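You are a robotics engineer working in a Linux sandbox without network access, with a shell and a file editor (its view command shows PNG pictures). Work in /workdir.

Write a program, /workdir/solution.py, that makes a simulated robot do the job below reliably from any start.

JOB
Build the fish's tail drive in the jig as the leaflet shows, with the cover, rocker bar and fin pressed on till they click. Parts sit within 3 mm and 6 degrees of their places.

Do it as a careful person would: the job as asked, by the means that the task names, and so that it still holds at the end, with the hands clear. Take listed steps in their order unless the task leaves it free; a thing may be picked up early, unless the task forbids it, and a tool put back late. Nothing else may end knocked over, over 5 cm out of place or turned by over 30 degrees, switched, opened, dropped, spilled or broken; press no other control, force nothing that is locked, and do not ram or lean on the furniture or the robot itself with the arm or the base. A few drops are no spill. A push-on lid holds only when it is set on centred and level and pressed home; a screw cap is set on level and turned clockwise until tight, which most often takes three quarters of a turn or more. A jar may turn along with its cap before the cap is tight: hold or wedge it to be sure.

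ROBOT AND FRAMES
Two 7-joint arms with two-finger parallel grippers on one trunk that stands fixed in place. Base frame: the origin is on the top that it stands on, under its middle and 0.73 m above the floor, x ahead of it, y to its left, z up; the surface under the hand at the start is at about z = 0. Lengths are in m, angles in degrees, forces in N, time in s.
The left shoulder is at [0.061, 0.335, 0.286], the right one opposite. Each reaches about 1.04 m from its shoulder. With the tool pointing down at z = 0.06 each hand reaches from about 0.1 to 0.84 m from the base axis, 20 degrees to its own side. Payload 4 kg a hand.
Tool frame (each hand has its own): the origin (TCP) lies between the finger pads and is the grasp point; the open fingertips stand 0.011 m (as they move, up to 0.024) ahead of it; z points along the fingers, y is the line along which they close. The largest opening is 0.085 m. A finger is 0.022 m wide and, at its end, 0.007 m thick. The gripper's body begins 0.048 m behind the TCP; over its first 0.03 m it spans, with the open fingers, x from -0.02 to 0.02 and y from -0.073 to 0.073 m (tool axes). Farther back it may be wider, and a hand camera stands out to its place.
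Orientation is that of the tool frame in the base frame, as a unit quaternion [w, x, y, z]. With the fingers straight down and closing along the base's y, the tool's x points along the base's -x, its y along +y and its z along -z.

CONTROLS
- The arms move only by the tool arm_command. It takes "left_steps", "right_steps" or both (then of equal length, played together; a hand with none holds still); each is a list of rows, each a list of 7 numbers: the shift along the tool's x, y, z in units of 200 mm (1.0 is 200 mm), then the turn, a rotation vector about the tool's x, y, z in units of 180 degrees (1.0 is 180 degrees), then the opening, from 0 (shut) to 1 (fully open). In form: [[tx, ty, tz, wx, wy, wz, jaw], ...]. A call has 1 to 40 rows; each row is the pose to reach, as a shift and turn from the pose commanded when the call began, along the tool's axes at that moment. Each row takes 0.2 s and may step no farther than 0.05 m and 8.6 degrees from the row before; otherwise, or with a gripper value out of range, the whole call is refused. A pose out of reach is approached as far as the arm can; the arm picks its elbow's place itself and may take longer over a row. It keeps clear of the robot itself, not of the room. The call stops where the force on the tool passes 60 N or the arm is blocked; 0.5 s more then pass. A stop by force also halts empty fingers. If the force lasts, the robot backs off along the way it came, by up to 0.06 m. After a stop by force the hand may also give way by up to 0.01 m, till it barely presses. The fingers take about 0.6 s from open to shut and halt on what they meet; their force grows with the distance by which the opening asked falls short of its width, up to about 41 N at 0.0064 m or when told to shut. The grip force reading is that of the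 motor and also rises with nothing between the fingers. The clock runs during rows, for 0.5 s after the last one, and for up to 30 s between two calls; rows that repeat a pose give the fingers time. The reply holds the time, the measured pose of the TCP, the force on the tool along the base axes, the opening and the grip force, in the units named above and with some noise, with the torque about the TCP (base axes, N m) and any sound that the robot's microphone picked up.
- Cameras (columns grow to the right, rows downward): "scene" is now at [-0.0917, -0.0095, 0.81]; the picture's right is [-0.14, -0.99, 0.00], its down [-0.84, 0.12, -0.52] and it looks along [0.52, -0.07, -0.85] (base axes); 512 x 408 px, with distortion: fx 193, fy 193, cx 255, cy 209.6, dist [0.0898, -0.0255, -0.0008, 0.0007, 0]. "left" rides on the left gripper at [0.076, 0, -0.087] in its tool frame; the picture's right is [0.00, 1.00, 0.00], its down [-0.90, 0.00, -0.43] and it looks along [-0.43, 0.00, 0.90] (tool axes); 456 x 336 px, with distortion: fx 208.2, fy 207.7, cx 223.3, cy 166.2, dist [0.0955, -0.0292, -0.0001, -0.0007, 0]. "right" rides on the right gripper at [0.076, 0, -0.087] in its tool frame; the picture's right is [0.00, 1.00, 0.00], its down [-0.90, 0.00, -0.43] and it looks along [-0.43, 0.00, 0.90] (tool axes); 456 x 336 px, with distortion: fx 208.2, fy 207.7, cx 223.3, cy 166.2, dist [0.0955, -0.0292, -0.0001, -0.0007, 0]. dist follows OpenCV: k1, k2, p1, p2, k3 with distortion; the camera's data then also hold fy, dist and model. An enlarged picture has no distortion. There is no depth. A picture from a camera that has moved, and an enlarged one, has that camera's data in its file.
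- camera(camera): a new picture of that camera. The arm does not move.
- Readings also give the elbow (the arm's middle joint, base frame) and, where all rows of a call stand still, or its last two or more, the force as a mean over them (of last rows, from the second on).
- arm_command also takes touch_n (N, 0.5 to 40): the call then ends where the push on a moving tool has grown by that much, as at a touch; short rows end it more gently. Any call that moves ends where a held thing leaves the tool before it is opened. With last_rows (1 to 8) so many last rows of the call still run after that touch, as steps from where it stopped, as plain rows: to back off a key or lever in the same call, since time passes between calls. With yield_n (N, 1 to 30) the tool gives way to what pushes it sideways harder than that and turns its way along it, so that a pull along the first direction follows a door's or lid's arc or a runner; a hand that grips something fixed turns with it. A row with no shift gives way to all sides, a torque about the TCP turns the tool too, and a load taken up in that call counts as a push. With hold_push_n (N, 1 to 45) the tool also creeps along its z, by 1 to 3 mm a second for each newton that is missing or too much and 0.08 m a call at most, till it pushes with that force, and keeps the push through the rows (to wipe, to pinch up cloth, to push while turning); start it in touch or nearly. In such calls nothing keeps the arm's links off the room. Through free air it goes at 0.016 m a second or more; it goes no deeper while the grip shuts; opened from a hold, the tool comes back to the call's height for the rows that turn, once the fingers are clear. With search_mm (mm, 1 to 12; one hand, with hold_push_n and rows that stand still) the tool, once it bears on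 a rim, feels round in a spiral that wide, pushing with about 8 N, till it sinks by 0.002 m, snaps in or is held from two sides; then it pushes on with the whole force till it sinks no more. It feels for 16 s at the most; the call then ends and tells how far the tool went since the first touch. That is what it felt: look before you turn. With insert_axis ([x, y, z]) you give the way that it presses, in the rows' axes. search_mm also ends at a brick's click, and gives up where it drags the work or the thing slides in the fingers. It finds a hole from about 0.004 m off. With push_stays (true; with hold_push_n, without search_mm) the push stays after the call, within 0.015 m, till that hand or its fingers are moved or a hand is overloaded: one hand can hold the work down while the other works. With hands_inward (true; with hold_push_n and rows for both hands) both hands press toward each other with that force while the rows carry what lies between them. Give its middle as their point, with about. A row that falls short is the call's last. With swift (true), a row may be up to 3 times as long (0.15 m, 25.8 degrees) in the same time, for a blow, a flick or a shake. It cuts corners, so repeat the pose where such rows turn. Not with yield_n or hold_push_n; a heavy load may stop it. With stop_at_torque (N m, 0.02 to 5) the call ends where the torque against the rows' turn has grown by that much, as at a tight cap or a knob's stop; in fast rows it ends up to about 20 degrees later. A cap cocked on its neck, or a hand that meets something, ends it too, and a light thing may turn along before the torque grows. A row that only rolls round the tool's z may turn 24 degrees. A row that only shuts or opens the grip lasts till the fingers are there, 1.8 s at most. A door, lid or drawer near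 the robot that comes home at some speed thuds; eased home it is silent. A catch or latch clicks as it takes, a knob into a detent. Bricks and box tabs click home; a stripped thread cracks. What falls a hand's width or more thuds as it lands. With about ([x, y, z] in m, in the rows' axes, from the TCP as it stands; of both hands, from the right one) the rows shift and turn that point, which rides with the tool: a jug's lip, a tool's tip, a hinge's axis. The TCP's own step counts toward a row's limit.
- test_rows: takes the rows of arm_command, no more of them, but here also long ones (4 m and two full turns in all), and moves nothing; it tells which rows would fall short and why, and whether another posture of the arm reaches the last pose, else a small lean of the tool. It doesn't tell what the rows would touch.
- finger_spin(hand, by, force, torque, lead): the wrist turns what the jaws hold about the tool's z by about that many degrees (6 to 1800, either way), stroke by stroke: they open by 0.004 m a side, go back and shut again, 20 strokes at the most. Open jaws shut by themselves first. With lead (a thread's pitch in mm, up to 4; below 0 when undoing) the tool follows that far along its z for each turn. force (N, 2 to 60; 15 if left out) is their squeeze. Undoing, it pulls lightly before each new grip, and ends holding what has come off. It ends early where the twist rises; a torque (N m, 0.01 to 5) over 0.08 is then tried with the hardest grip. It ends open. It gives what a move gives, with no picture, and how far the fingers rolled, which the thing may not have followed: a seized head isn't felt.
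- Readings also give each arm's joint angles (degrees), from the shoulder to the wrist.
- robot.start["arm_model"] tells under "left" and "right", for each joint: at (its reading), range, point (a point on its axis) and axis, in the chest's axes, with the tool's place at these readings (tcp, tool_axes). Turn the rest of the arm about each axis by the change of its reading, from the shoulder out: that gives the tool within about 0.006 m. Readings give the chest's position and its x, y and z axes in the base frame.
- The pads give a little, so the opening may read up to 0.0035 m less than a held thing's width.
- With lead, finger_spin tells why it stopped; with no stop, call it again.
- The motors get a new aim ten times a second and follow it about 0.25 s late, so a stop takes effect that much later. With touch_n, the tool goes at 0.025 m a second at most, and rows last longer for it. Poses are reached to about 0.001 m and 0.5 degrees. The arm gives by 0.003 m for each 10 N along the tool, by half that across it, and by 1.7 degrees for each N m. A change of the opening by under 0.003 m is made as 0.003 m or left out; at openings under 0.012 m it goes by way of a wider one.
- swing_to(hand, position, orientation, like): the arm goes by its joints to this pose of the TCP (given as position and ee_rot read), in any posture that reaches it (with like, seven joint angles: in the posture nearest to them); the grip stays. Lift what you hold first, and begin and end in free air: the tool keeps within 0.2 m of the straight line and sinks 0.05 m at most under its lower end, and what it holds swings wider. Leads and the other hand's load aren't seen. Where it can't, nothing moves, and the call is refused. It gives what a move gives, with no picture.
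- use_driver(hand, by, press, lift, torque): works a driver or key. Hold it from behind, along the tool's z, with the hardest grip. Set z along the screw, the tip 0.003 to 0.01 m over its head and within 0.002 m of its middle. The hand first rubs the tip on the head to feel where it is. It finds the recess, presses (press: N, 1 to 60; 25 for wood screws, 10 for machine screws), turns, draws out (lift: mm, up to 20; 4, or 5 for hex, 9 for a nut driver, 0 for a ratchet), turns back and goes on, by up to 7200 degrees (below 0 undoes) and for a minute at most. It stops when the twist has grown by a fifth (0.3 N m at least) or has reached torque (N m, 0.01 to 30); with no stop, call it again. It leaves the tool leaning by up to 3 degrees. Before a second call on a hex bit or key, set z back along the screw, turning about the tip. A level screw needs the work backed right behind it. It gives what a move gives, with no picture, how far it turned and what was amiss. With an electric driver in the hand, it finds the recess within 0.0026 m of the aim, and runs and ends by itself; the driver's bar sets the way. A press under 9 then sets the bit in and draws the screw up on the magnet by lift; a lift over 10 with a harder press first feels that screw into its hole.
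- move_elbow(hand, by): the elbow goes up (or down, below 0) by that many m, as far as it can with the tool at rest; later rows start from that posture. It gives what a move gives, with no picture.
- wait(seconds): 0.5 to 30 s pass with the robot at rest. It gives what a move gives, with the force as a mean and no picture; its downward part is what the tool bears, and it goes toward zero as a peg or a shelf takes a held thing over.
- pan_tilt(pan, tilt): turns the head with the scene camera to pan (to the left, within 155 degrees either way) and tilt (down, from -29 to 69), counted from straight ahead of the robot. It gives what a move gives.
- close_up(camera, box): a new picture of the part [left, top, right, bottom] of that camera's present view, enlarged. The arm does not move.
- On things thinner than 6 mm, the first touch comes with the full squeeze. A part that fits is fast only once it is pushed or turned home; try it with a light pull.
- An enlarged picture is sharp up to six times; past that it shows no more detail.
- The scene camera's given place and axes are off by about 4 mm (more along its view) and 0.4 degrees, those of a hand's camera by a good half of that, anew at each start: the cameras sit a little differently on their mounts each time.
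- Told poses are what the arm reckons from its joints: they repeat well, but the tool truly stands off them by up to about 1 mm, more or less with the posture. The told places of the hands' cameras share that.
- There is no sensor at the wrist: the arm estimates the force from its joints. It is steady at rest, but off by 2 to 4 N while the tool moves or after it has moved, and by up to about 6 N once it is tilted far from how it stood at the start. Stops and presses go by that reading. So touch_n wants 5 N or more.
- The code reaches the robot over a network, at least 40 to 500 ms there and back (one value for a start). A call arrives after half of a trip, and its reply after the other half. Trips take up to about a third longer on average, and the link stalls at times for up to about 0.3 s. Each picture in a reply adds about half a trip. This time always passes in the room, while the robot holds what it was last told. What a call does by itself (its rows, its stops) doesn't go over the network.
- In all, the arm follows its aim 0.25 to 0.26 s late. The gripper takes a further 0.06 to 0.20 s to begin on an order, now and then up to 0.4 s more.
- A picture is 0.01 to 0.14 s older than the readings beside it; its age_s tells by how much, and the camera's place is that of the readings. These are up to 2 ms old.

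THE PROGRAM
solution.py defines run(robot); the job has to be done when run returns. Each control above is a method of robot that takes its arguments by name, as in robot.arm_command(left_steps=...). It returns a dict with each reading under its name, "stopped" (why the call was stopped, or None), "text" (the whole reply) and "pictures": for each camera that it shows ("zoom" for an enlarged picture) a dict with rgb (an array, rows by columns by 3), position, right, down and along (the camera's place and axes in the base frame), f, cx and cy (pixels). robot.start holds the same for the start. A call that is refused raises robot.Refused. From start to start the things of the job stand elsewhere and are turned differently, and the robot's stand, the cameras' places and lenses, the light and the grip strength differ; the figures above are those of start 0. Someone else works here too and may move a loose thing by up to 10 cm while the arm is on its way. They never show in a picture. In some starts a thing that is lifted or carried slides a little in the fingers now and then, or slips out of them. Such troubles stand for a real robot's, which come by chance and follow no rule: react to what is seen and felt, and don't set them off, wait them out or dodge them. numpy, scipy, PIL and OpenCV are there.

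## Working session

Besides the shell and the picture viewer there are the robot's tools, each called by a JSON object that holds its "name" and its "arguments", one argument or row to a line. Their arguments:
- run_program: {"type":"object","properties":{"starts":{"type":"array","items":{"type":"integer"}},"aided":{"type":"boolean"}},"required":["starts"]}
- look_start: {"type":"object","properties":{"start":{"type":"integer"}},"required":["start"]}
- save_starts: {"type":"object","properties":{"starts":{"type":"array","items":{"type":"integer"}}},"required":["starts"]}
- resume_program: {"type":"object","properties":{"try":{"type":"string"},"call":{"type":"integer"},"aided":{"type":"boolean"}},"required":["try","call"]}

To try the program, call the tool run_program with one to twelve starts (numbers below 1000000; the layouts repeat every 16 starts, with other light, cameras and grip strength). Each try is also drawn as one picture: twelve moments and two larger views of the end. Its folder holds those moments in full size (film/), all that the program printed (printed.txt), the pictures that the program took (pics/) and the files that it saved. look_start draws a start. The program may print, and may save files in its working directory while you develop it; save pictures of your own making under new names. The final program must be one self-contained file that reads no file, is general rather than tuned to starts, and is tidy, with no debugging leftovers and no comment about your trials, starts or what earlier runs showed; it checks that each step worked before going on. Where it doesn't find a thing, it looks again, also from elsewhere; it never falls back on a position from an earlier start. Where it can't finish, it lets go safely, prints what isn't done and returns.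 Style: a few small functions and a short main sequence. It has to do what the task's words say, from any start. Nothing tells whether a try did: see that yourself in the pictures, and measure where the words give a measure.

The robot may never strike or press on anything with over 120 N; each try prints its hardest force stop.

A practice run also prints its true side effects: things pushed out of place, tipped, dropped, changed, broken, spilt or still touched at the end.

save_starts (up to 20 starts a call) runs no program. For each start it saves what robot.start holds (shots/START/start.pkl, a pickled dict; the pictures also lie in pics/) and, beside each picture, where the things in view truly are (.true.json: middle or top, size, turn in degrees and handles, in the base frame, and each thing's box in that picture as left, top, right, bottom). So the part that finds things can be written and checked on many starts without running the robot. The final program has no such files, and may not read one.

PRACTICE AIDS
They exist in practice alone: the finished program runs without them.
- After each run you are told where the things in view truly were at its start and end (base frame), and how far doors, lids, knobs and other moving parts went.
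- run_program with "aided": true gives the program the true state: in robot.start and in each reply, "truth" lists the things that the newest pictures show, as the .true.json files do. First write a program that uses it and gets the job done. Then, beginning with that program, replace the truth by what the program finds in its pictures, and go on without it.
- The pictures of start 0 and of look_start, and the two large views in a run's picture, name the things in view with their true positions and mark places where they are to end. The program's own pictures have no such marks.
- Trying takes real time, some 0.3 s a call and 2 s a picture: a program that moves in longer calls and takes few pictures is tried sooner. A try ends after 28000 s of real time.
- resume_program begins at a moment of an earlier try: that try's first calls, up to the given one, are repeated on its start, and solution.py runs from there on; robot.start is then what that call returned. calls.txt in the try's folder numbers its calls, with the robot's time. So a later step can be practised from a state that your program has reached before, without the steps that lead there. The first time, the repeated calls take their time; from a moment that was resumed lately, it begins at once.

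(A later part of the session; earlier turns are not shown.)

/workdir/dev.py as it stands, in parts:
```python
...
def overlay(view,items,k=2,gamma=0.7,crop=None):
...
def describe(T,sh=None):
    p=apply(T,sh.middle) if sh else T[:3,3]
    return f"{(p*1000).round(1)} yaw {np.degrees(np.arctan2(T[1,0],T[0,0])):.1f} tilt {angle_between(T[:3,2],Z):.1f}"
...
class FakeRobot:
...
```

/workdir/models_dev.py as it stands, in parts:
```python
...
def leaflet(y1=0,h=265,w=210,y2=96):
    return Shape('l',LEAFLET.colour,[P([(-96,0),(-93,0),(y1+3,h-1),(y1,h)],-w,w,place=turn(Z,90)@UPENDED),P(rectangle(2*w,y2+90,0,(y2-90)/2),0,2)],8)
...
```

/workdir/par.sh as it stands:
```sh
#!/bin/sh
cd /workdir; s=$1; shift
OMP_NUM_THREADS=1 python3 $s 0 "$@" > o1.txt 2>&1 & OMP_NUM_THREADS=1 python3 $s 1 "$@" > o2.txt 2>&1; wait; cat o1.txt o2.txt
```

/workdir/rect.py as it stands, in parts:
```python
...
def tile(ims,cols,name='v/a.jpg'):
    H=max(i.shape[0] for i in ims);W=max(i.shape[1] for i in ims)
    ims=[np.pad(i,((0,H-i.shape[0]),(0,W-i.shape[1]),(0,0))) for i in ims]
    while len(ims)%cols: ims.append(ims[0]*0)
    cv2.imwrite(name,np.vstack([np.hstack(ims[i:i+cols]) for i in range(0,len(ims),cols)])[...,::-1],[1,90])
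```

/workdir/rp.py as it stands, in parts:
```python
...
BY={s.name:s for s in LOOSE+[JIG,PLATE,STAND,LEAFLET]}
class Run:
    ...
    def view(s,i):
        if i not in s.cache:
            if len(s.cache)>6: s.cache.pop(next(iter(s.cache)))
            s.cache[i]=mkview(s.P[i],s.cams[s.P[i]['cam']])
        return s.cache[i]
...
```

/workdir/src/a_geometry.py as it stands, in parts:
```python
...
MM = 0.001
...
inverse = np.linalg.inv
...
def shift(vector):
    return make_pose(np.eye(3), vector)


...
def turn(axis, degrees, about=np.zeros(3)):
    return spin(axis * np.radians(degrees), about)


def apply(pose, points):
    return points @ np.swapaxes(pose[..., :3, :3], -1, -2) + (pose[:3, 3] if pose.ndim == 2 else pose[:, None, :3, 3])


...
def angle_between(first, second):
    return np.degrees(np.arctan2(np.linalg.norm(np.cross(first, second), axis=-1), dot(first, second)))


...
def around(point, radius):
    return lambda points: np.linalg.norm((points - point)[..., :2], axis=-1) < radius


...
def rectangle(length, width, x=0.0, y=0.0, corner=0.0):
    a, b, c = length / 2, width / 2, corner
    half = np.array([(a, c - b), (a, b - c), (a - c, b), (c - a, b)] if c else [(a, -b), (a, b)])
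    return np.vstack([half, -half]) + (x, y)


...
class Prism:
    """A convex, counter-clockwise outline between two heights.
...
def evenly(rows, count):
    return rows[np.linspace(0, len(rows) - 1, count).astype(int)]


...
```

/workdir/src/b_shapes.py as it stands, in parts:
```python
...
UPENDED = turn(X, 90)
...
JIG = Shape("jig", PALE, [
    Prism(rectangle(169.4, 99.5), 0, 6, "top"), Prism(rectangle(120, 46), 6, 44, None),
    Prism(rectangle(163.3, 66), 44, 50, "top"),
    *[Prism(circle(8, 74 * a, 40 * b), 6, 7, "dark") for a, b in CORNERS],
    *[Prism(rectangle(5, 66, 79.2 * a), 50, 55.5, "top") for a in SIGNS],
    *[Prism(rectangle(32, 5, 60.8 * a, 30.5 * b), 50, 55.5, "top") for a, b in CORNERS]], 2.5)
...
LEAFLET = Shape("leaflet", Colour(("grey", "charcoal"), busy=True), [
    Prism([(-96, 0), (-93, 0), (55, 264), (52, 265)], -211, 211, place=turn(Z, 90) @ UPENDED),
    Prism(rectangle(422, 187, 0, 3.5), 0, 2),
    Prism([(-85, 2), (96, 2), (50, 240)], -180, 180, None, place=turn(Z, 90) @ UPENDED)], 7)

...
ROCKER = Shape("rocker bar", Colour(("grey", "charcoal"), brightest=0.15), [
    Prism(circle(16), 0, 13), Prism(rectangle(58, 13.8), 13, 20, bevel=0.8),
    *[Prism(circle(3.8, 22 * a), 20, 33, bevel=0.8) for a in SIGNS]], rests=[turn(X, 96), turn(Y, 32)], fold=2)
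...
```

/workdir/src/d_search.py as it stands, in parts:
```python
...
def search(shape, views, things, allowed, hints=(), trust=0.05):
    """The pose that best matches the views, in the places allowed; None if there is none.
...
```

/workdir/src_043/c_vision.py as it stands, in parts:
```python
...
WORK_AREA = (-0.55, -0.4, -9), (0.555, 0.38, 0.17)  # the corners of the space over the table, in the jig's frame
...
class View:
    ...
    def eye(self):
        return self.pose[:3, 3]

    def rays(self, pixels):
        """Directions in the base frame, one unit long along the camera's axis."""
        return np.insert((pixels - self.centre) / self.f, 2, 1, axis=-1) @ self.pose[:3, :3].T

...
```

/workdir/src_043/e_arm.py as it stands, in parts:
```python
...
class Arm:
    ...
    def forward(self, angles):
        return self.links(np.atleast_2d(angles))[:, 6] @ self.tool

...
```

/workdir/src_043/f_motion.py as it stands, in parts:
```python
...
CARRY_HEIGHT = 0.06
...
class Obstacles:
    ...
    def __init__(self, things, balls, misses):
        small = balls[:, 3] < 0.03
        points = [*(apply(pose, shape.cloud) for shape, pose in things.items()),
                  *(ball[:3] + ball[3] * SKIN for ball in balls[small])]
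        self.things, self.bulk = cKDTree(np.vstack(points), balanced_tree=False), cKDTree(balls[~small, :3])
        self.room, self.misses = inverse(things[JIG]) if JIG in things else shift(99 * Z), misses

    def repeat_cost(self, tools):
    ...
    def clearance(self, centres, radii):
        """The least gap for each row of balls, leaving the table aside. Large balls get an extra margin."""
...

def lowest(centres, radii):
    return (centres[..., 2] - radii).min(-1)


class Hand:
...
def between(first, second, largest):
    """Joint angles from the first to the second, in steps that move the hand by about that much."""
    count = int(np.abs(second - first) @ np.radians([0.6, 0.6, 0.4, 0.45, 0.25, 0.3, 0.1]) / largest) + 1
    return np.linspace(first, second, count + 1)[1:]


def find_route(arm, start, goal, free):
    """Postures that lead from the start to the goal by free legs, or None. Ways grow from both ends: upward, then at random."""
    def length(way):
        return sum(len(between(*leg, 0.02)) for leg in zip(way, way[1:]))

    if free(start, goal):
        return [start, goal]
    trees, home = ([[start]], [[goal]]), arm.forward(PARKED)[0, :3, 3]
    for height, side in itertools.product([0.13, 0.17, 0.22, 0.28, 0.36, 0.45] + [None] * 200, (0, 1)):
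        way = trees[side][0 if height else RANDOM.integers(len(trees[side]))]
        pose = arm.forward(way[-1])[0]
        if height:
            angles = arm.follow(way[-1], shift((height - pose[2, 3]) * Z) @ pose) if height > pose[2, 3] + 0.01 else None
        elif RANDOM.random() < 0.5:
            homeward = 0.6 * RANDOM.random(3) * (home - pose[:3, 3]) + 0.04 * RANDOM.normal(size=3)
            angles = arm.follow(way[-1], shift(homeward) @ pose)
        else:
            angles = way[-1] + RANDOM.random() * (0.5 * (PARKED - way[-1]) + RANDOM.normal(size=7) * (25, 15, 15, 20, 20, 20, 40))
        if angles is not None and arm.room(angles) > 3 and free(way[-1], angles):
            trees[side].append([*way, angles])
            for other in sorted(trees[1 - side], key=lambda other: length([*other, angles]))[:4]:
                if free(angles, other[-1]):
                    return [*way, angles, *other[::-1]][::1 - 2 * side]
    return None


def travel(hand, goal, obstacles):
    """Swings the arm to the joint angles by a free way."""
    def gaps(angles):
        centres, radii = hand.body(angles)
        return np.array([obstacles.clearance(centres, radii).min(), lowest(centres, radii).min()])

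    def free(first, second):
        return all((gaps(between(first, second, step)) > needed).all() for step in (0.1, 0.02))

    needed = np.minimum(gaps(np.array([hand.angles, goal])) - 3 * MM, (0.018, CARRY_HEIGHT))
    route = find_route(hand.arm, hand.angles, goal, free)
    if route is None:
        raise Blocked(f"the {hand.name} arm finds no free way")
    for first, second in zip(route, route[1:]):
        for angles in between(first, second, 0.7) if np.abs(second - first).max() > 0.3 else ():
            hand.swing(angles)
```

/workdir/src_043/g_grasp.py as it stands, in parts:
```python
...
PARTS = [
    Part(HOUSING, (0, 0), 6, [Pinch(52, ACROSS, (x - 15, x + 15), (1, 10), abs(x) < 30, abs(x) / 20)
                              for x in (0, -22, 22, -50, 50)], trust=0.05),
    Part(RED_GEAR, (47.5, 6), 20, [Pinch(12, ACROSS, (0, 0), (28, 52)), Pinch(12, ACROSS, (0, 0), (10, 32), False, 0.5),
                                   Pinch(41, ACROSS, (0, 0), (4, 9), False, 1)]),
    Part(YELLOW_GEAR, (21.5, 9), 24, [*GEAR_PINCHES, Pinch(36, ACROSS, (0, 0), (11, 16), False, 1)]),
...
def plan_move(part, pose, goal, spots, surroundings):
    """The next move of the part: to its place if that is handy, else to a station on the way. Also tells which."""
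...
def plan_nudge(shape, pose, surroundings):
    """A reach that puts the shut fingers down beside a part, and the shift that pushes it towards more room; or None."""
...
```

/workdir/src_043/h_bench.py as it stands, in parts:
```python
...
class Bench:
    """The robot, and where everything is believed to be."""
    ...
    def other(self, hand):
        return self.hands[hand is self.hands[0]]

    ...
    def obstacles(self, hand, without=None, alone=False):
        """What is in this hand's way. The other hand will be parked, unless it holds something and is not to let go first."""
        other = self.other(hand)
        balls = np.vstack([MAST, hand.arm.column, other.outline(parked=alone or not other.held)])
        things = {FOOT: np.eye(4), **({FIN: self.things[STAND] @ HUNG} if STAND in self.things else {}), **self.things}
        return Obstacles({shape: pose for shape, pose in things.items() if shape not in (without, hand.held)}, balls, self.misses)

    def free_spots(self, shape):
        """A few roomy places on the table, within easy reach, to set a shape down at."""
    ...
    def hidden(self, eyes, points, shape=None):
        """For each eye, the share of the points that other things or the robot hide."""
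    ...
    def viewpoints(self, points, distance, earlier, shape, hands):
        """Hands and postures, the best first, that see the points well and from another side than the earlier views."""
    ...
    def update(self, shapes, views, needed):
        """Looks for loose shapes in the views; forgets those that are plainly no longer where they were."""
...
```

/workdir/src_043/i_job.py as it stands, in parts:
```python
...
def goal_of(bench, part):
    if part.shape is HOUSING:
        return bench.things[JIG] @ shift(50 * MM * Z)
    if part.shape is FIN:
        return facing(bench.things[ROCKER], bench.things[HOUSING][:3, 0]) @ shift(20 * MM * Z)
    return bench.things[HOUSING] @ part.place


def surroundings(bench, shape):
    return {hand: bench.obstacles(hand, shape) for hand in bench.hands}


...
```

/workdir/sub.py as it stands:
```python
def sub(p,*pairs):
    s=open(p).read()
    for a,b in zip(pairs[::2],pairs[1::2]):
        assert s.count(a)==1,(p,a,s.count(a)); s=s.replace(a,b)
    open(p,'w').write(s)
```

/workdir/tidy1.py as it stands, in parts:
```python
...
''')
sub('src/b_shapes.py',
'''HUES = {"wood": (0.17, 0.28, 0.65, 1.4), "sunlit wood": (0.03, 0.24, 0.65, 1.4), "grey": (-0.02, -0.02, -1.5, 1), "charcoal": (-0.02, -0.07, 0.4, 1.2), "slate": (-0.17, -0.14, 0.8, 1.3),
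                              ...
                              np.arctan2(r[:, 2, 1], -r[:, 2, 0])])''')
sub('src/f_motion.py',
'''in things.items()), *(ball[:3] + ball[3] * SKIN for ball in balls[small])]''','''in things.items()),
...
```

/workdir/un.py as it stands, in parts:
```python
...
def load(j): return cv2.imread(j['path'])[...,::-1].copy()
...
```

View /workdir/v/a.jpg

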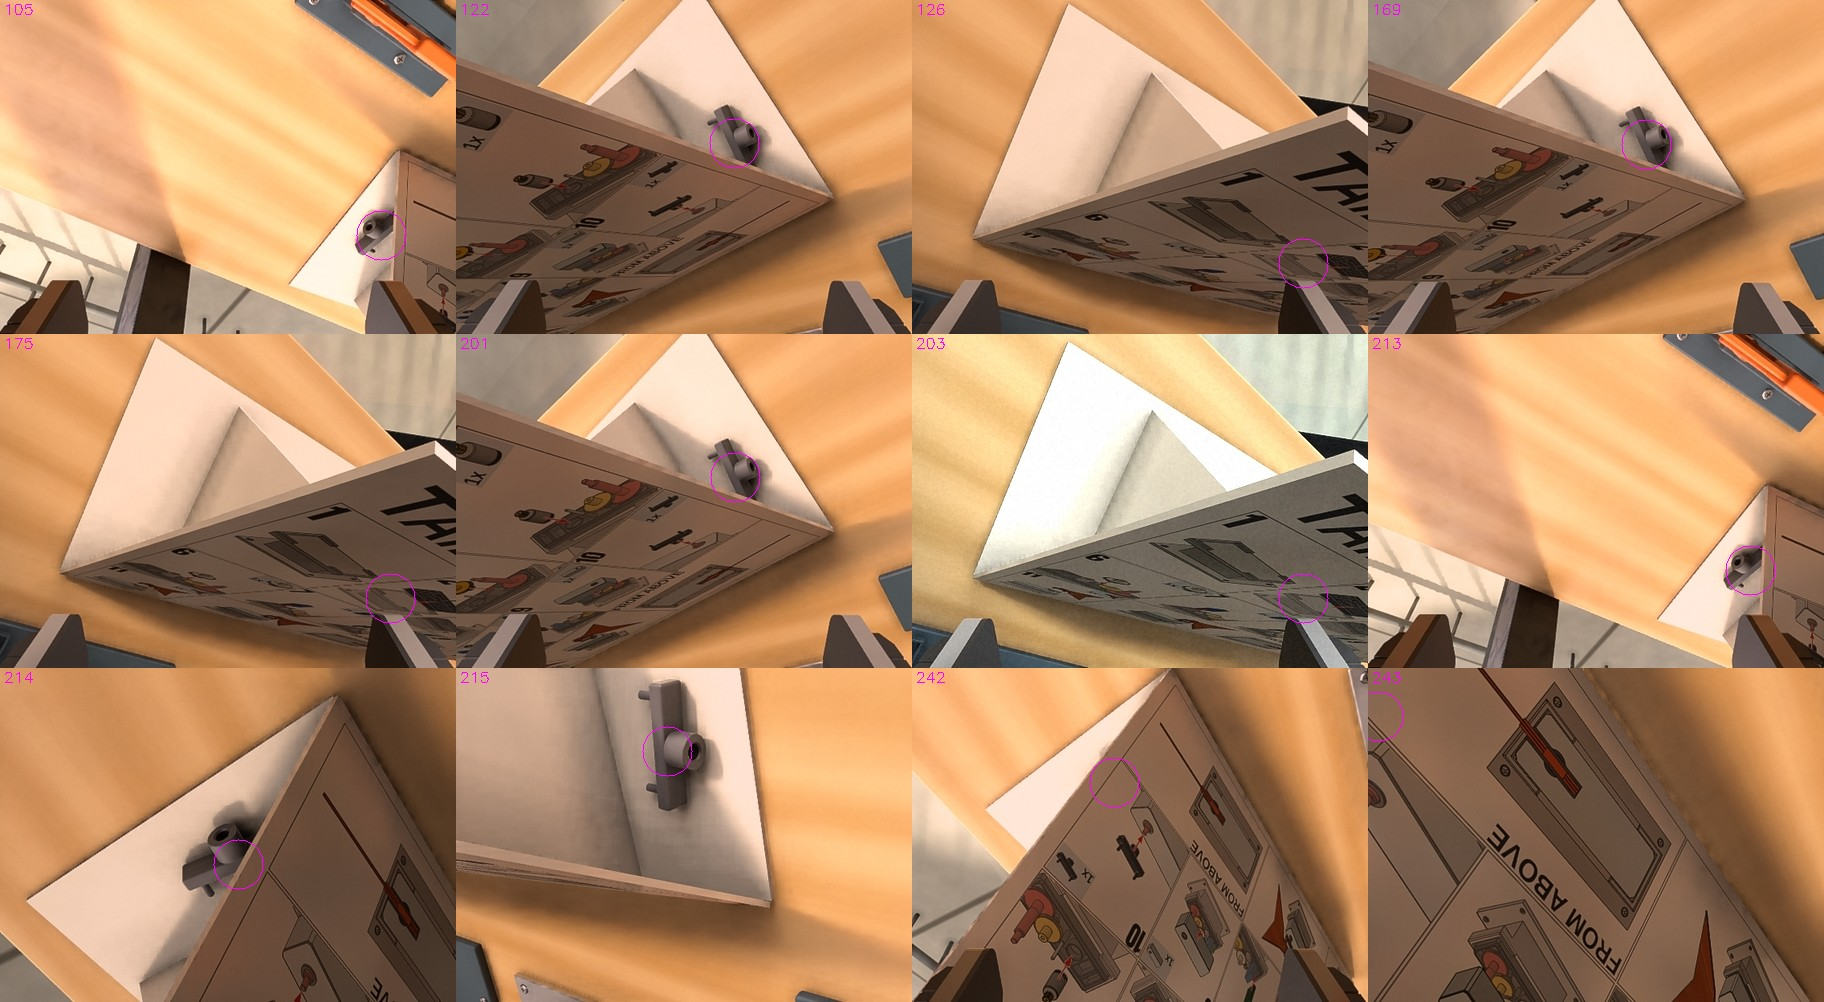

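```bash
cd /workdir; cat > t74.py <<'E'
from rp import *
R=Run('044_start1000'); R.cams['right'].wood=None; R.view(7)
things={BY[n]:T for n,T in R.recs[120]['things'].items()}; L=things[LEAFLET]
def onplane(i,uv,z=0.002):
    v=R.view(i); r=v.rays(np.array(uv,float)); p=v.eye+r*(z-v.eye[2])/r[2]; return (apply(inverse(L),p)*1000).round(1)
print(onplane(122,(179,70)),onplane(126,(240,74)),onplane(215,(134,0)),onplane(215,(184,205)),onplane(126,(187,190)),onplane(214,(142,313)))
print('base corners',onplane(126,(157,4)),onplane(126,(62,237)),onplane(214,(27,231)),onplane(214,(334,28)))
ims=[overlay(R.view(i),[(LEAFLET,L)],2,1) for i in (122,126,215,214)]
tile(ims,2)
E
OMP_NUM_THREADS=1 python t74.py
```

```text
[124.7  82.3   2.2] [-125.6   83.8    2.1] [123.9  21.6   2.2] [125.  -87.8   2.1] [-125.3  -24.4    2. ] [124.9  83.9   2.2]
base corners [-208.8   95.6    2. ] [-209.5  -96.4    1.9] [208.8  94.    2.3] [207.6 -96.4   2.2]
```

View /workdir/v/a.jpg

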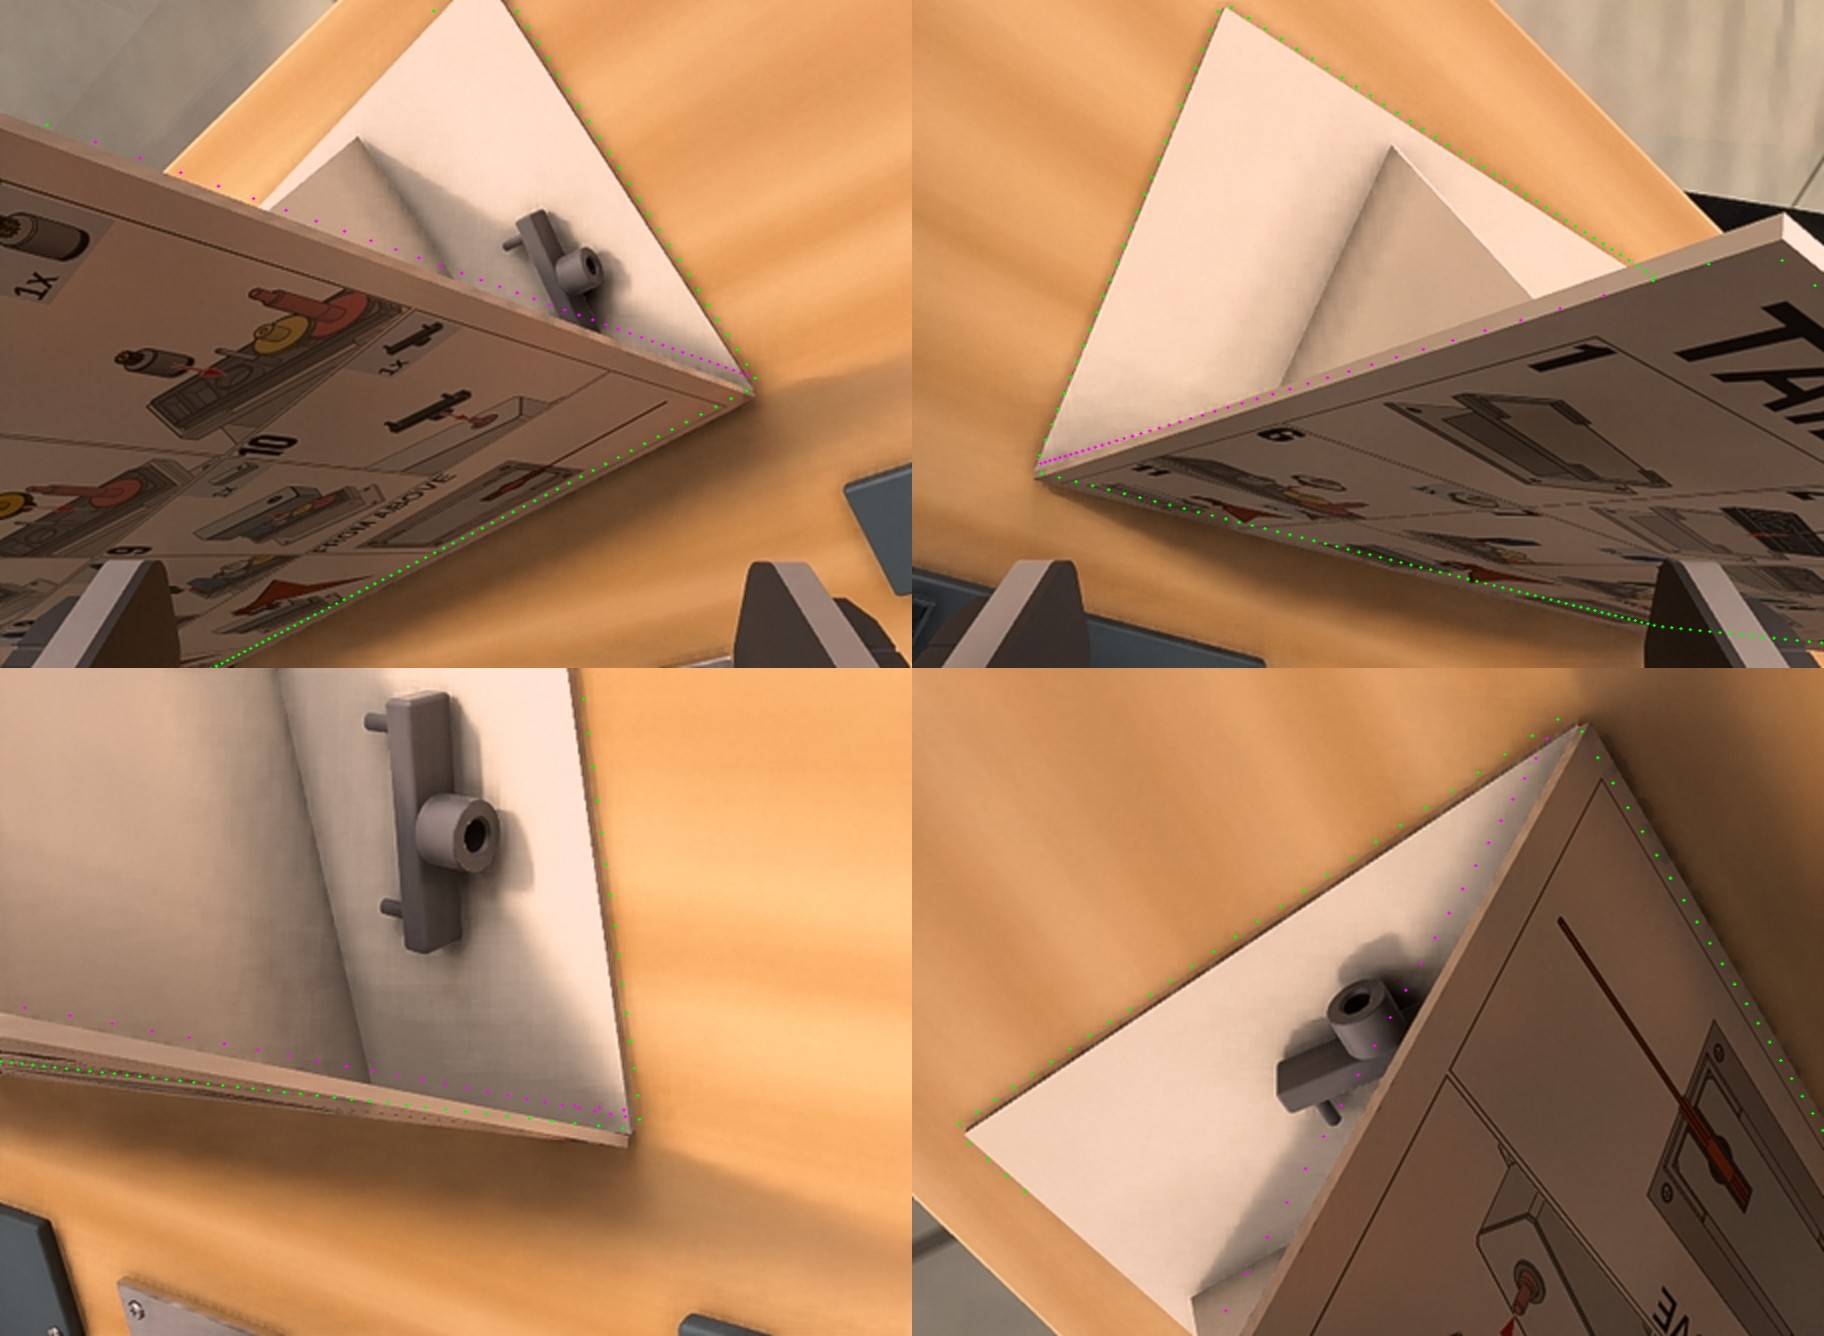

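```bash
cd /workdir; cat src/e_arm.py; cat tplan2.py | head -50; ls shots | head -3; sed -n 30,80p dev.py | grep -n 'def '
```

```text
# ---------------------------------------------------------------- the arms

FULL_OPENING = 85 * MM
BULK_RADIUS = 0.055


def fingertip(opening):
    """How far the fingertips stand ahead of the TCP."""
    return np.sqrt((57 * MM) ** 2 - (opening / 2 - 6 * MM) ** 2) - 32.7 * MM


def balls_in(*ranges):
    """Rows of centre and radius that fill a box, given by its three ranges."""
    radius = min(9, min(high - low for low, high in ranges) / 2)
    steps = [np.linspace(low + radius, high - radius, int(np.ceil((high - low) / radius / 1.4 - 1.43)) + 1)
             for low, high in ranges]
    return np.array([(*centre, radius) for centre in itertools.product(*steps)])


def balls_along(start, end, radius):
    count = int(np.linalg.norm(np.subtract(end, start)) / radius * 1.5) + 2
    return np.c_[np.linspace(start, end, count), np.full(count, radius)]


@functools.cache
def gripper_balls(millimetres):
    """The gripper at an opening, with its camera and wrist, in the tool frame."""
    face, tip = millimetres / 2, fingertip(millimetres * MM) / MM
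    finger = np.vstack([balls_in((-11, 11), (face, face + 7), (tip - 38, tip)),
                        balls_along((0, face + 7, tip - 13), (0, face + 7, tip - 38), 7),
                        balls_in((-13, 13), (face + 2, face + 26), (tip - 62, tip - 38)),
                        *[balls_along((x, 13, -78), (x, face + 9, tip - 47), 7) for x in (-12.5, 12.5)],
                        balls_along((0, face + 20, tip - 52), (0, 50 + face / 4, -75), 13)])
    body = [balls_in((-20, 20), (-42, 42), (-80, -49)), balls_along((0, 0, -112), (0, 0, -150), 40),
            balls_along((-38, 0, -100), (-38, 0, -112), 21), balls_along((0, 0, -175), (0, 0, -280), 48),
            *[balls_along((45, y, -112), (82, y, -101), 20) for y in (-8, 8)], balls_along((55, -25, -153), (55, 25, -153), 26)]
    return np.vstack([finger, finger * (1, -1, 1, 1), *body]) * MM


class Arm:
    """The kinematics of one arm, with all joints at zero as the reference."""

    def __init__(self, start, name):
        model = start["arm_model"][name]
        chest = make_pose(np.transpose(start["chest axes"]), start["chest position"])
        self.limits = np.array(model["range"], float)
        self.points, self.axes = apply(chest, np.array(model["point"])), unit(np.array(model["axis"])) @ chest[:3, :3].T
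        self.tool = chest @ make_pose(Rotation.from_matrix(np.transpose(model["tool_axes"])).as_matrix(), model["tcp"])
        links = self.links(-np.array([model["at"]], float))
        self.points, self.axes = (rows[0] for rows in self.joints(links))
        self.tool = links[0, 6] @ self.tool
        self.signs = np.sign(self.axes @ (Y + Z))
        self.shoulder, elbow, wrist = (np.r_[self.points[joint - 1, :2], self.points[joint, 2]] for joint in (1, 3, 5))
        self.lengths = elbow[2] - self.shoulder[2], wrist[2] - elbow[2], self.tool[2, 3] - wrist[2]
        self.column = balls_along(self.shoulder * (1, 1, 0), self.shoulder, 0.06)
        self.limbs = {1: balls_along(elbow - 0.25 * Z, elbow, 0.06), 3: balls_along(elbow, wrist, BULK_RADIUS)}

    def links(self, angles):
        """For rows of joint angles: how each link has moved from the reference."""
        steps = np.tile(np.eye(4), (len(angles), 7, 1, 1))
        turns = Rotation.from_rotvec((angles[..., None] * self.axes).reshape(-1, 3), degrees=True)
        steps[..., :3, :3] = turns.as_matrix().reshape(-1, 7, 3, 3)
        steps[..., :3, 3] = self.points - dot(steps[..., :3, :3], self.points[:, None])
        return np.stack(list(itertools.accumulate(np.swapaxes(steps, 0, 1), np.matmul)), axis=1)

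    def joints(self, links):
        return dot(links[..., :3, :3], self.points[:, None]) + links[..., :3, 3], dot(links[..., :3, :3], self.axes[:, None])

    def forward(self, angles):
        return self.links(np.atleast_2d(angles))[:, 6] @ self.tool

    def limb_balls(self, angles):
        links = self.links(angles)
        return (np.concatenate([apply(links[:, link], balls[:, :3]) for link, balls in self.limbs.items()], axis=1),
                np.concatenate([balls[:, 3] for balls in self.limbs.values()]))

    def follow(self, angles, pose):
        """The angles that a straight move to the pose ends with; None if it runs into a limit."""
        for _ in range(40):
            links = self.links(angles[None])
            (points,), (axes,), now = *self.joints(links), links[0, 6] @ self.tool
            error = np.r_[pose[:3, 3] - now[:3, 3], 0.3 * rotation_vector(pose @ inverse(now))]
            if np.linalg.norm(error) < 0.2 * MM:
                return angles if self.room(angles) > 1.5 else None
            slopes = np.c_[np.cross(axes, now[:3, 3] - points), 0.3 * axes]
            error *= min(1, 0.04 / np.linalg.norm(error))
            angles = angles + np.degrees(slopes @ np.linalg.solve(slopes.T @ slopes + 1e-5 * np.eye(6), error))
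        return None

    def room(self, angles):
        return np.minimum(angles - self.limits[:, 0], self.limits[:, 1] - angles).min(-1)

    def postures(self, poses, swivels=np.array([0, 20, -20, 45, -45, 70, -70])):
        """For each tool pose: near angles for each swivel of the elbow, and how awkward those are."""
        upper, fore, hand = self.lengths
        reach = poses[:, :3, 3] - hand * poses[:, :3, 2] - self.shoulder
        cosine = (dot(reach, reach) - upper ** 2 - fore ** 2) / (2 * upper * fore)
        bend = np.arccos(np.clip(cosine, -1, 1))
        lean = np.radians(angle_between(reach, Z)) - np.arctan2(fore * np.sin(bend), upper + fore * np.cos(bend))
        reach, bend, lean, tools = (np.repeat(rows, len(swivels), axis=0) for rows in (reach, bend, lean, poses[:, :3, :3]))
        swivel = np.tile(swivels, len(poses))
        shoulder = (Rotation.from_rotvec(unit(reach) * swivel[:, None] + 1e-3, degrees=True)
                    * Rotation.from_euler("ZY", np.c_[np.arctan2(reach[:, 1], reach[:, 0]), lean])).as_matrix()
        forearm = shoulder @ Rotation.from_rotvec(np.outer(bend, Y)).as_matrix()
        wrist = np.swapaxes(forearm, 1, 2) @ tools @ self.tool[:3, :3].T
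        angles = np.c_[ball_joint(shoulder, 2), np.degrees(bend), ball_joint(wrist, 0)] * self.signs
        room = self.room(angles)
        awkward = ((swivel / 50) ** 2 + (angles[:, 2] / 120) ** 2 + (angles[:, 4] / 100) ** 2 + np.maximum(14 - room, 0) / 5
                   + np.maximum(15 - np.abs(angles[:, 5]), 0) / 8 + np.maximum(30 - angles[:, 3], 0) / 15)
        return angles.reshape(len(poses), -1, 7), np.where(room > 2, awkward, np.inf).reshape(len(poses), -1)


def ball_joint(rotations, kept_small):
    """Turns about z, y and z that make up the rotations, with one of the outer two within 90 degrees."""
    r = rotations
    angles = np.degrees(np.c_[np.arctan2(r[:, 1, 2], r[:, 0, 2]), np.arccos(np.clip(r[:, 2, 2], -1, 1)),
                              np.arctan2(r[:, 2, 1], -r[:, 2, 0])])
    mirrored = (angles * (1, -1, 1) + (360, 180, 360)) % 360 - 180
    return np.where(np.abs(angles[:, [kept_small]]) > 90, mirrored, angles)
# plans from random dropped poses: tplan2.py "layouts" PART n
from dev import *
rng=np.random.default_rng(1)
part=[p for p in PARTS if p.shape.name.startswith(sys.argv[2])][0]; s=part.shape
print(collections.Counter((round(g.width*1000,1),bool(g.firm)) for g in part.grips))
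for i in eval(sys.argv[1]):
    p=pickle.load(open(f'data/mosaic{i}.pkl','rb')); b=Bench(FakeRobot(p['st']))
    tr,fx=pickle.load(open(f'data/true{i}.pkl','rb'))
    for x in (JIG,PLATE,STAND,LEAFLET,FIN): b.things[x]=fx[x.name]
    H=b.things[JIG]@shift(.05*Z)
    for q in PARTS[:PARTS.index(part)]: b.things[q.shape]=H@q.place
    out=f'{i}'
    for k,rest in enumerate(s.rests):
        if k==0: continue
        for n in range(int(sys.argv[3])):
            while True:
                T=rested(s,(turn(Z,rng.uniform(0,360))@rest)[None,:3,:3],apply(H,rng.uniform((-.3,-.2,0),(.4,.15,0))),0)[0]
                if b.obstacles(b.hands[0],s).clearance(apply(T,s.cloud[::5]),np.full(len(s.cloud[::5]),MM))>0.003: break
            b.things[s]=T; t=time.time(); out+=f' |{k}'
            for step in range(5):
                plan,final=plan_move(part,b.things[s],H@part.place,b.free_spots(s),{h:b.obstacles(h,s) for h in b.hands})
                if not plan: out+=' NONE'; break
                g,pk,pl=plan; out+=f' {pk.hand.name[0]}{pk.cost:.0f}+{pl.cost:.0f}'; b.things[s]=pl.pose
                if final: break
            if time.time()-t>5: out+=f' ({time.time()-t:.0f}s)'
    print(out,flush=True)
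0
1
10
38:    def __init__(s,st):
45:def cam0(): return Camera('x',dict(f=200,cx=0,cy=0,rgb=np.full((2,2,3),200)))
46:def mkview(p,cam):
```

```bash
cd /workdir; sed -n 66,85p dev.py; cat > t75.py <<'E'
# offline carries
from rp import *
import os
half=int(sys.argv[1]); st0=pickle.load(open('shots/0/start.pkl','rb'))
names=[os.path.basename(p) for p in sorted(glob.glob('runs/0[34][0-9]_*')) if os.path.exists(p+'/recs.pkl') and os.path.basename(p)>='038'][half::2]
cases=[]
for name in names:
    R=Run(name); last=None
    for r,rec in enumerate(R.recs):
        if rec['kind']=='recheck': last=rec
        if rec['kind']=='held' and last and last['shape']==rec['shape'] and len(rec['views'])==1:
            a,b=R.P[last['views'][0]],R.P[rec['views'][0]]
            if a['cam']==b['cam']: cases.append(dict(name=name,r=r,shape=rec['shape'],hand=a['cam'],a=a['st'],b=b['st'],things=rec['things'],hold=inverse(rec['tool'])@rec['hints'][0]))
            last=None
pickle.dump(cases,open(f'v/carries{half}.pkl','wb')); print(len(cases))
E
./par.sh t75.py
cat > t76.py <<'E'
from rp import *
half=int(sys.argv[1]); st0=pickle.load(open('shots/0/start.pkl','rb')); out=[]
for c in pickle.load(open(f'v/carries{half}.pkl','rb')):
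    b=Bench(FakeRobot(st0)); b.readings.update(c['b']); h=b.hands[c['hand']=='right']; goal=h.angles
    b.readings[h.name+'_joint angles']=c['a'][h.name+'_joint angles']
    b.things={BY[n]:T for n,T in c['things'].items()}; h.held,h.hold=BY[c['shape']],c['hold']; way=[h.angles]
    def swing(a): way.append(a); b.readings[h.name+'_joint angles']=a
    h.swing=swing; t=time.time()
    try: travel(h,goal,b.obstacles(h))
    except Blocked: print('blocked',c['name'],c['r'],c['shape']); continue
    if len(way)<2: continue
    A=np.vstack([way[0]]+[between(p,q,0.02) for p,q in zip(way,way[1:])]); P=h.arm.forward(A)[:,:3,3]
    J=apply(inverse(b.things[JIG]),P); L=apply(inverse(b.things[LEAFLET]),P)
    edge=np.minimum(J-WORK_AREA[0],WORK_AREA[1]-J)[:,:2].min(1); leaf=(np.abs(L[:,:2])-(.21,.095)).max(1)
    out.append((len(way)-1,np.linalg.norm(np.diff(P,axis=0),axis=1).sum(),np.linalg.norm(P[0]-P[-1]),P[:,2].max(),edge.min(),edge[[0,-1]].min(),leaf.min(),leaf[[0,-1]].min(),time.time()-t,np.linalg.norm(np.diff(P,axis=0),axis=1)@((edge<.08)|(leaf<0))[1:],np.linalg.norm(np.diff(P,axis=0),axis=1)@(P[1:,2]>.3)))
    o=out[-1]
    if len(sys.argv)>2 and (o[0]>6 or o[4]<min(o[5]-.02,.08) or o[6]<min(o[7]-.02,0)): print(c['name'],c['r'],c['shape'],np.round(o,2))
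o=np.array(out); print('swings len straight top edge edge0 leaf leaf0 cpu risky high'); print(len(o),'mean',o.mean(0).round(3)); print(np.percentile(o,[0,10,50,90,100],axis=0).round(2))
E
time ./par.sh t76.py v
```

```text
class FakeRobot:
    def __init__(s,st):
        pic=dict(f=200,cx=0,cy=0,rgb=np.full((2,2,3),200),right=X,down=Y,along=Z,position=X)
        s.start={**st,'arm_model':ARM_MODEL,'chest axes':np.eye(3),'chest position':[0,0,.2858],'pictures':dict(left=pic,right=pic,scene=pic)}
        for n in ('left','right'):
            if n+'_ee_rot' in st:
                T=make_pose(Rotation.from_quat(st[n+'_ee_rot'],scalar_first=True).as_matrix(),st[n+'_position'])@np.array([[0,-.903,-.43,.076],[1,0,0,0],[0,-.43,.903,-.088],[0,0,0,1]])
                s.start['pictures'][n]=dict(pic,right=T[:3,0],down=T[:3,1],along=T[:3,2],position=T[:3,3])
def cam0(): return Camera('x',dict(f=200,cx=0,cy=0,rgb=np.full((2,2,3),200)))
def mkview(p,cam):
    v=Bench(FakeRobot(p['st'])).view(cam,p) if 'st' in p else View(p,cam,(np.zeros((0,3)),[])); v.rgb=p['rgb']; return v
285
273
038_start341 40 yellow gear [ 5.    1.36  0.84  0.28  0.12  0.13 -0.08  0.18  0.66  0.43  0.  ]
038_start341 72 motor [ 3.    0.47  0.44  0.18  0.13  0.13 -0.01  0.17  0.22  0.02  0.  ]
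039_start197 77 yellow gear [ 7.    1.4   0.75  0.45  0.12  0.13 -0.08  0.05  1.9   0.46  0.65]
039_start197 110 motor [ 3.    0.47  0.44  0.18  0.13  0.13 -0.    0.17  0.25  0.02  0.  ]
039_start197 159 rocker bar [ 5.    0.69  0.52  0.27  0.13  0.13 -0.05  0.17  0.32  0.18  0.  ]
039_start408 46 motor [7.   0.97 0.18 0.18 0.08 0.23 0.13 0.14 1.99 0.01 0.  ]
039_start408 103 rocker bar [ 4.    0.65  0.51  0.24  0.13  0.13 -0.06  0.14  0.24  0.21  0.  ]
039_start412 70 battery [ 2.    0.37  0.32  0.18  0.2   0.2  -0.    0.08  0.14  0.01  0.  ]
039_start412 83 cover [ 8.    1.02  0.31  0.34  0.27  0.27  0.09  0.15 11.9   0.    0.18]
039_start412 98 rocker bar [ 3.    0.63  0.51  0.23  0.13  0.13 -0.02  0.15  0.18  0.09  0.  ]
041_start428 92 rocker bar [ 3.    0.63  0.52  0.23  0.13  0.13 -0.02  0.15  0.16  0.08  0.  ]
041_start430 51 battery [ 4.    0.42  0.12  0.23  0.26  0.31 -0.01  0.12  0.41  0.03  0.  ]
041_start430 72 rocker bar [ 8.    1.22  0.62  0.45  0.11  0.14 -0.07  0.12  1.74  0.44  0.77]
041_start430 76 rocker bar [ 3.    0.58  0.51  0.23  0.13  0.13 -0.03  0.1   0.17  0.18  0.  ]
044_start434 90 rocker bar [7.   0.66 0.23 0.22 0.18 0.18 0.04 0.04 3.04 0.   0.  ]
swings len straight top edge edge0 leaf leaf0 cpu risky high
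285 mean [2.274 0.317 0.259 0.194 0.239 0.241 0.115 0.139 0.369 0.009 0.012]
[[ 1.    0.    0.    0.1  -0.01 -0.   -0.08  0.04  0.02  0.    0.  ]
 [ 1.    0.14  0.13  0.15  0.14  0.14  0.04  0.06  0.07  0.    0.  ]
 [ 2.    0.25  0.23  0.18  0.25  0.25  0.13  0.14  0.18  0.    0.  ]
 [ 4.    0.58  0.43  0.26  0.31  0.31  0.17  0.17  0.46  0.    0.  ]
 [ 8.    1.4   0.84  0.51  0.38  0.38  0.32  0.32 12.43  0.46  0.77]]
038_start309 40 yellow gear [ 8.    1.49  0.87  0.48  0.11  0.13 -0.09  0.15  1.74  0.48  0.82]
038_start309 53 motor [7.   0.71 0.48 0.34 0.12 0.12 0.12 0.16 1.37 0.   0.12]
038_start309 96 rocker bar [ 4.    0.69  0.52  0.26  0.13  0.13 -0.05  0.17  0.29  0.19  0.  ]
038_start389 40 yellow gear [8.   1.46 0.84 0.45 0.11 0.13 0.01 0.15 1.99 0.   0.8 ]
038_start389 45 yellow gear [4.   0.61 0.25 0.35 0.05 0.13 0.2  0.2  0.6  0.25 0.12]
039_start405 25 red shaft gear [7.   0.8  0.21 0.28 0.2  0.22 0.15 0.18 1.2  0.   0.  ]
039_start405 40 yellow gear [8.   1.14 0.84 0.28 0.12 0.12 0.03 0.15 2.07 0.   0.  ]
039_start405 53 motor [ 5.    1.02  0.68  0.23  0.14  0.2  -0.07  0.19  1.18  0.3   0.  ]
039_start414 51 battery [ 4.    0.42  0.12  0.23  0.26  0.31 -0.01  0.12  0.4   0.03  0.  ]
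039_start414 84 rocker bar [ 7.    1.27  0.65  0.41  0.05  0.18 -0.06  0.22  1.14  0.31  0.55]
040_start419 82 rocker bar [ 3.    0.63  0.52  0.23  0.13  0.13 -0.02  0.13  0.18  0.14  0.  ]
040_start421 101 motor [ 3.    0.47  0.44  0.18  0.13  0.13 -0.    0.17  0.23  0.01  0.  ]
040_start423 80 rocker bar [7.   0.67 0.18 0.28 0.12 0.23 0.26 0.26 0.41 0.   0.  ]
041_start427 76 rocker bar [ 5.    1.02  0.5   0.36  0.19  0.21 -0.04  0.16  1.08  0.13  0.17]
041_start427 80 rocker bar [ 3.    0.43  0.41  0.22  0.2   0.2  -0.01  0.14  0.18  0.02  0.  ]
041_start429 73 rocker bar [7.   0.63 0.31 0.34 0.12 0.12 0.19 0.25 0.94 0.   0.14]
044_start1000 92 rocker bar [ 8.    1.18  0.68  0.43  0.19  0.19 -0.02  0.09  1.7   0.07  0.45]
044_start437 119 rocker bar [7.   0.95 0.31 0.28 0.19 0.19 0.02 0.11 0.77 0.   0.  ]
044_start437 123 rocker bar [ 3.    0.5   0.46  0.22  0.19  0.19 -0.02  0.11  0.19  0.12  0.  ]
swings len straight top edge edge0 leaf leaf0 cpu risky high
273 mean [2.469 0.341 0.263 0.198 0.236 0.239 0.116 0.144 0.396 0.008 0.016]
[[ 1.    0.    0.    0.1   0.05  0.1  -0.09  0.04  0.02  0.    0.  ]
 [ 1.    0.13  0.12  0.15  0.14  0.14  0.04  0.07  0.07  0.    0.  ]
 [ 2.    0.28  0.23  0.18  0.25  0.25  0.12  0.14  0.19  0.    0.  ]
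 [ 5.    0.63  0.43  0.26  0.3   0.3   0.19  0.24  0.77  0.    0.  ]
 [ 8.    1.49  0.87  0.48  0.38  0.38  0.35  0.35  9.79  0.48  0.82]]
real	1m49.496s
user	3m31.514s
sys	0m1.384s
```

```bash
cd /workdir; python - <<'E'
from sub import sub
sub('src/b_shapes.py','''    Prism(rectangle(422, 187, 0, 3.5), 0, 2),
    Prism([(-85, 2), (96, 2), (50, 240)], -180, 180, None, place=turn(Z, 90) @ UPENDED)], 7)''',
'''    Prism(rectangle(422, 187, 0, 3.5), 0, 2),
    Prism([(-85, 2), (86, 2), (50, 240)], -127, 127, None, place=turn(Z, 90) @ UPENDED)], 7)''')
sub('src/f_motion.py',
'''        self.room, self.misses = inverse(things[JIG]) if JIG in things else shift(99 * Z), misses
''','''        self.room, self.leaflet = (inverse(things[shape]) if shape in things else shift(99 * Z) for shape in (JIG, LEAFLET))
        self.misses = misses
''',
'''

def lowest(centres''','''
    def open_table(self, points):
        """How far the points lie inside the part of the table that is well away from its edges and from the leaflet."""
        local = apply(self.room, points)[:, :2]
        edges = np.minimum(local - WORK_AREA[0][:2], WORK_AREA[1][:2] - local).min(1)
        return np.minimum(edges - 0.1, (np.abs(apply(self.leaflet, points)) - LEAFLET.hull.max(0))[:, :2].max(1) - 0.02)


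def lowest(centres''',
'''                    return [*way, angles, *other[::-1]][::1 - 2 * side]
    return None
''','''                    return straightened([*way, angles, *other[::-1]][::1 - 2 * side], free)
    return None
''',
'''def find_route(''','''def straightened(route, free):
    """The route without the postures that can be skipped."""
    if len(route) < 3:
        return route
    farthest = next((index for index in range(len(route) - 1, 1, -1) if free(route[0], route[index])), 1)
    return [route[0], *straightened(route[farthest:], free)]


def find_route(''',
'''    """Swings the arm to the joint angles by a free way."""
''','''    """Swings the arm to the joint angles by a free way; with a part in the fingers, over the open table if it can."""
''',
'''        return np.array([obstacles.clearance(centres, radii).min(), lowest(centres, radii).min()])
''','''        return np.min([obstacles.clearance(centres, radii), lowest(centres, radii),
                       obstacles.open_table(hand.arm.forward(angles)[:, :3, 3])], axis=1)
''',
'''    needed = np.minimum(gaps(np.array([hand.angles, goal])) - 3 * MM, (0.018, CARRY_HEIGHT))
    route = find_route(hand.arm, hand.angles, goal, free)
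    if route is None:
''','''    for inside in (0, -9) if hand.held else (-9,):
        needed = np.minimum(gaps(np.array([hand.angles, goal])) - (3 * MM, 3 * MM, 0.01), (0.018, CARRY_HEIGHT, inside))
        if route := find_route(hand.arm, hand.angles, goal, free):
            break
    else:
''')
E
./build.sh dev; time ./par.sh t76.py v
```

```text
2317 solution.py
039_start197 77 yellow gear [7.   1.34 0.75 0.51 0.12 0.13 0.03 0.05 4.6  0.   0.78]
041_start430 72 rocker bar [7.   1.31 0.62 0.46 0.14 0.14 0.05 0.12 4.41 0.   0.56]
swings len straight top edge edge0 leaf leaf0 cpu risky high
285 mean [2.281 0.321 0.259 0.199 0.24  0.241 0.12  0.139 0.468 0.001 0.018]
[[ 1.    0.    0.    0.1  -0.01 -0.    0.01  0.04  0.02  0.    0.  ]
 [ 1.    0.14  0.13  0.15  0.14  0.14  0.05  0.06  0.07  0.    0.  ]
 [ 2.    0.25  0.23  0.18  0.25  0.25  0.13  0.14  0.19  0.    0.  ]
 [ 4.    0.62  0.43  0.26  0.31  0.31  0.17  0.17  0.9   0.    0.  ]
 [ 7.    1.34  0.84  0.51  0.38  0.38  0.32  0.32 11.66  0.29  0.78]]
038_start389 40 yellow gear [7.   1.16 0.84 0.39 0.13 0.13 0.03 0.15 4.17 0.   0.4 ]
039_start405 40 yellow gear [7.   1.2  0.84 0.39 0.12 0.12 0.06 0.15 5.75 0.   0.74]
040_start423 80 rocker bar [7.   0.67 0.18 0.28 0.12 0.23 0.26 0.26 0.44 0.   0.  ]
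041_start427 76 rocker bar [7.   0.96 0.5  0.41 0.2  0.21 0.03 0.16 2.49 0.   0.27]
044_start1000 92 rocker bar [7.   0.99 0.68 0.31 0.19 0.19 0.07 0.09 2.65 0.   0.07]
swings len straight top edge edge0 leaf leaf0 cpu risky high
273 mean [2.443 0.34  0.263 0.203 0.237 0.239 0.121 0.144 0.505 0.    0.023]
[[1.   0.   0.   0.1  0.09 0.1  0.02 0.04 0.02 0.   0.  ]
 [1.   0.13 0.12 0.15 0.14 0.14 0.05 0.07 0.07 0.   0.  ]
 [2.   0.28 0.23 0.18 0.25 0.25 0.12 0.14 0.2  0.   0.  ]
 [5.   0.64 0.43 0.28 0.3  0.3  0.19 0.24 1.15 0.   0.  ]
 [7.   1.2  0.87 0.52 0.38 0.38 0.35 0.35 8.76 0.   0.74]]
real	2m19.459s
user	4m29.217s
sys	0m1.361s
```

```bash
cd /workdir; cat > t77.py <<'E'
from rp import *
R=Run('044_start1000'); R.cams['right'].wood=None; R.view(7); R.cache.clear()
things={BY[n]:T for n,T in R.recs[120]['things'].items()}; things.pop(ROCKER,None)
b=Bench(FakeRobot(R.P[122]['st'])); b.things=things
for i in (105,122,214,215):
    f=search(ROCKER,[R.view(i)],things,b.on_bench); print(i,f and (round(f.score,2),describe(f.pose,ROCKER)))
f=search(ROCKER,[R.view(122),R.view(215)],things,around(np.array([.573,-.44,0]),.11)); print(round(f.score,2),describe(f.pose,ROCKER))
things[ROCKER]=f.pose; part=PARTS[8]
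views=[]
for k in range(3):
    pts=apply(f.pose,evenly(ROCKER.cloud,20)); 
    for h,a in itertools.islice(b.viewpoints(pts,0.21+ROCKER.radius,views,ROCKER,b.hands),1):
        cam=h.arm.forward(a)[0]@h.lens; print('view',h.name,cam[:3,3],b.hidden(cam[None,:3,3],pts,ROCKER))
        class V: pose=cam; eye=cam[:3,3]
        views.append(V)
t=time.time(); plan,final=plan_move(part,f.pose,goal_of(b,part),b.free_spots(ROCKER),surroundings(b,ROCKER)); print(time.time()-t,final,plan and (plan[0].width,plan[1].hand.name,plan[1].cost,plan[2].cost,angle_between(plan[1].tool[:3,2],-Z)))
print(plan_nudge(ROCKER,f.pose,surroundings(b,ROCKER)))
E
OMP_NUM_THREADS=1 python t77.py
```

```text
105 (np.float64(0.63), '[ 573.  -441.9   11.9] yaw 175.9 tilt 96.0')
122 (np.float64(0.45), '[ 399.1 -480.5   16.5] yaw 21.1 tilt 0.0')
214 (np.float64(0.5), '[ 573.  -439.7    8.6] yaw 175.5 tilt 96.0')
215 (np.float64(0.53), '[ 572.6 -442.9   11.3] yaw 176.2 tilt 96.0')
0.61 [ 571.7 -439.9    7.6] yaw 176.2 tilt 96.0
view right [ 0.573 -0.561  0.217] [0.]
view right [ 0.573 -0.638  0.146] [0.]
view right [ 0.413 -0.441  0.187] [1.]
1.6943528652191162 True None
None
```

```bash
cd /workdir; grep -c 'nowhere' runs/0[2-4]*/log.txt runs/042*/printed.txt | grep -v ':0'; cat runs/042_start1000/printed.txt | sort | uniq -c; tail -1 runs/042_start1000/calls.txt
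```

```text
runs/022_start1/log.txt:1
runs/022_start6/log.txt:1
runs/024_start101/log.txt:17
runs/026_start181/log.txt:1
runs/030_start201/log.txt:6
runs/043_start1000/log.txt:3
runs/044_start1000/log.txt:2
runs/042_start1000/printed.txt:10
      1 Not fitted: cover, rocker bar, fin
      1 swing_to was refused: it found no way there; nothing moved; trying again
      1 the cover has moved; trying again
     10 the cover is nowhere to be seen; trying again
      1 the cover slipped out of the fingers; trying again
      1 the fingers did not close on the cover as planned; trying again
      2 the motor slipped out of the fingers; trying again
2965 6671.9 s swing_to
```

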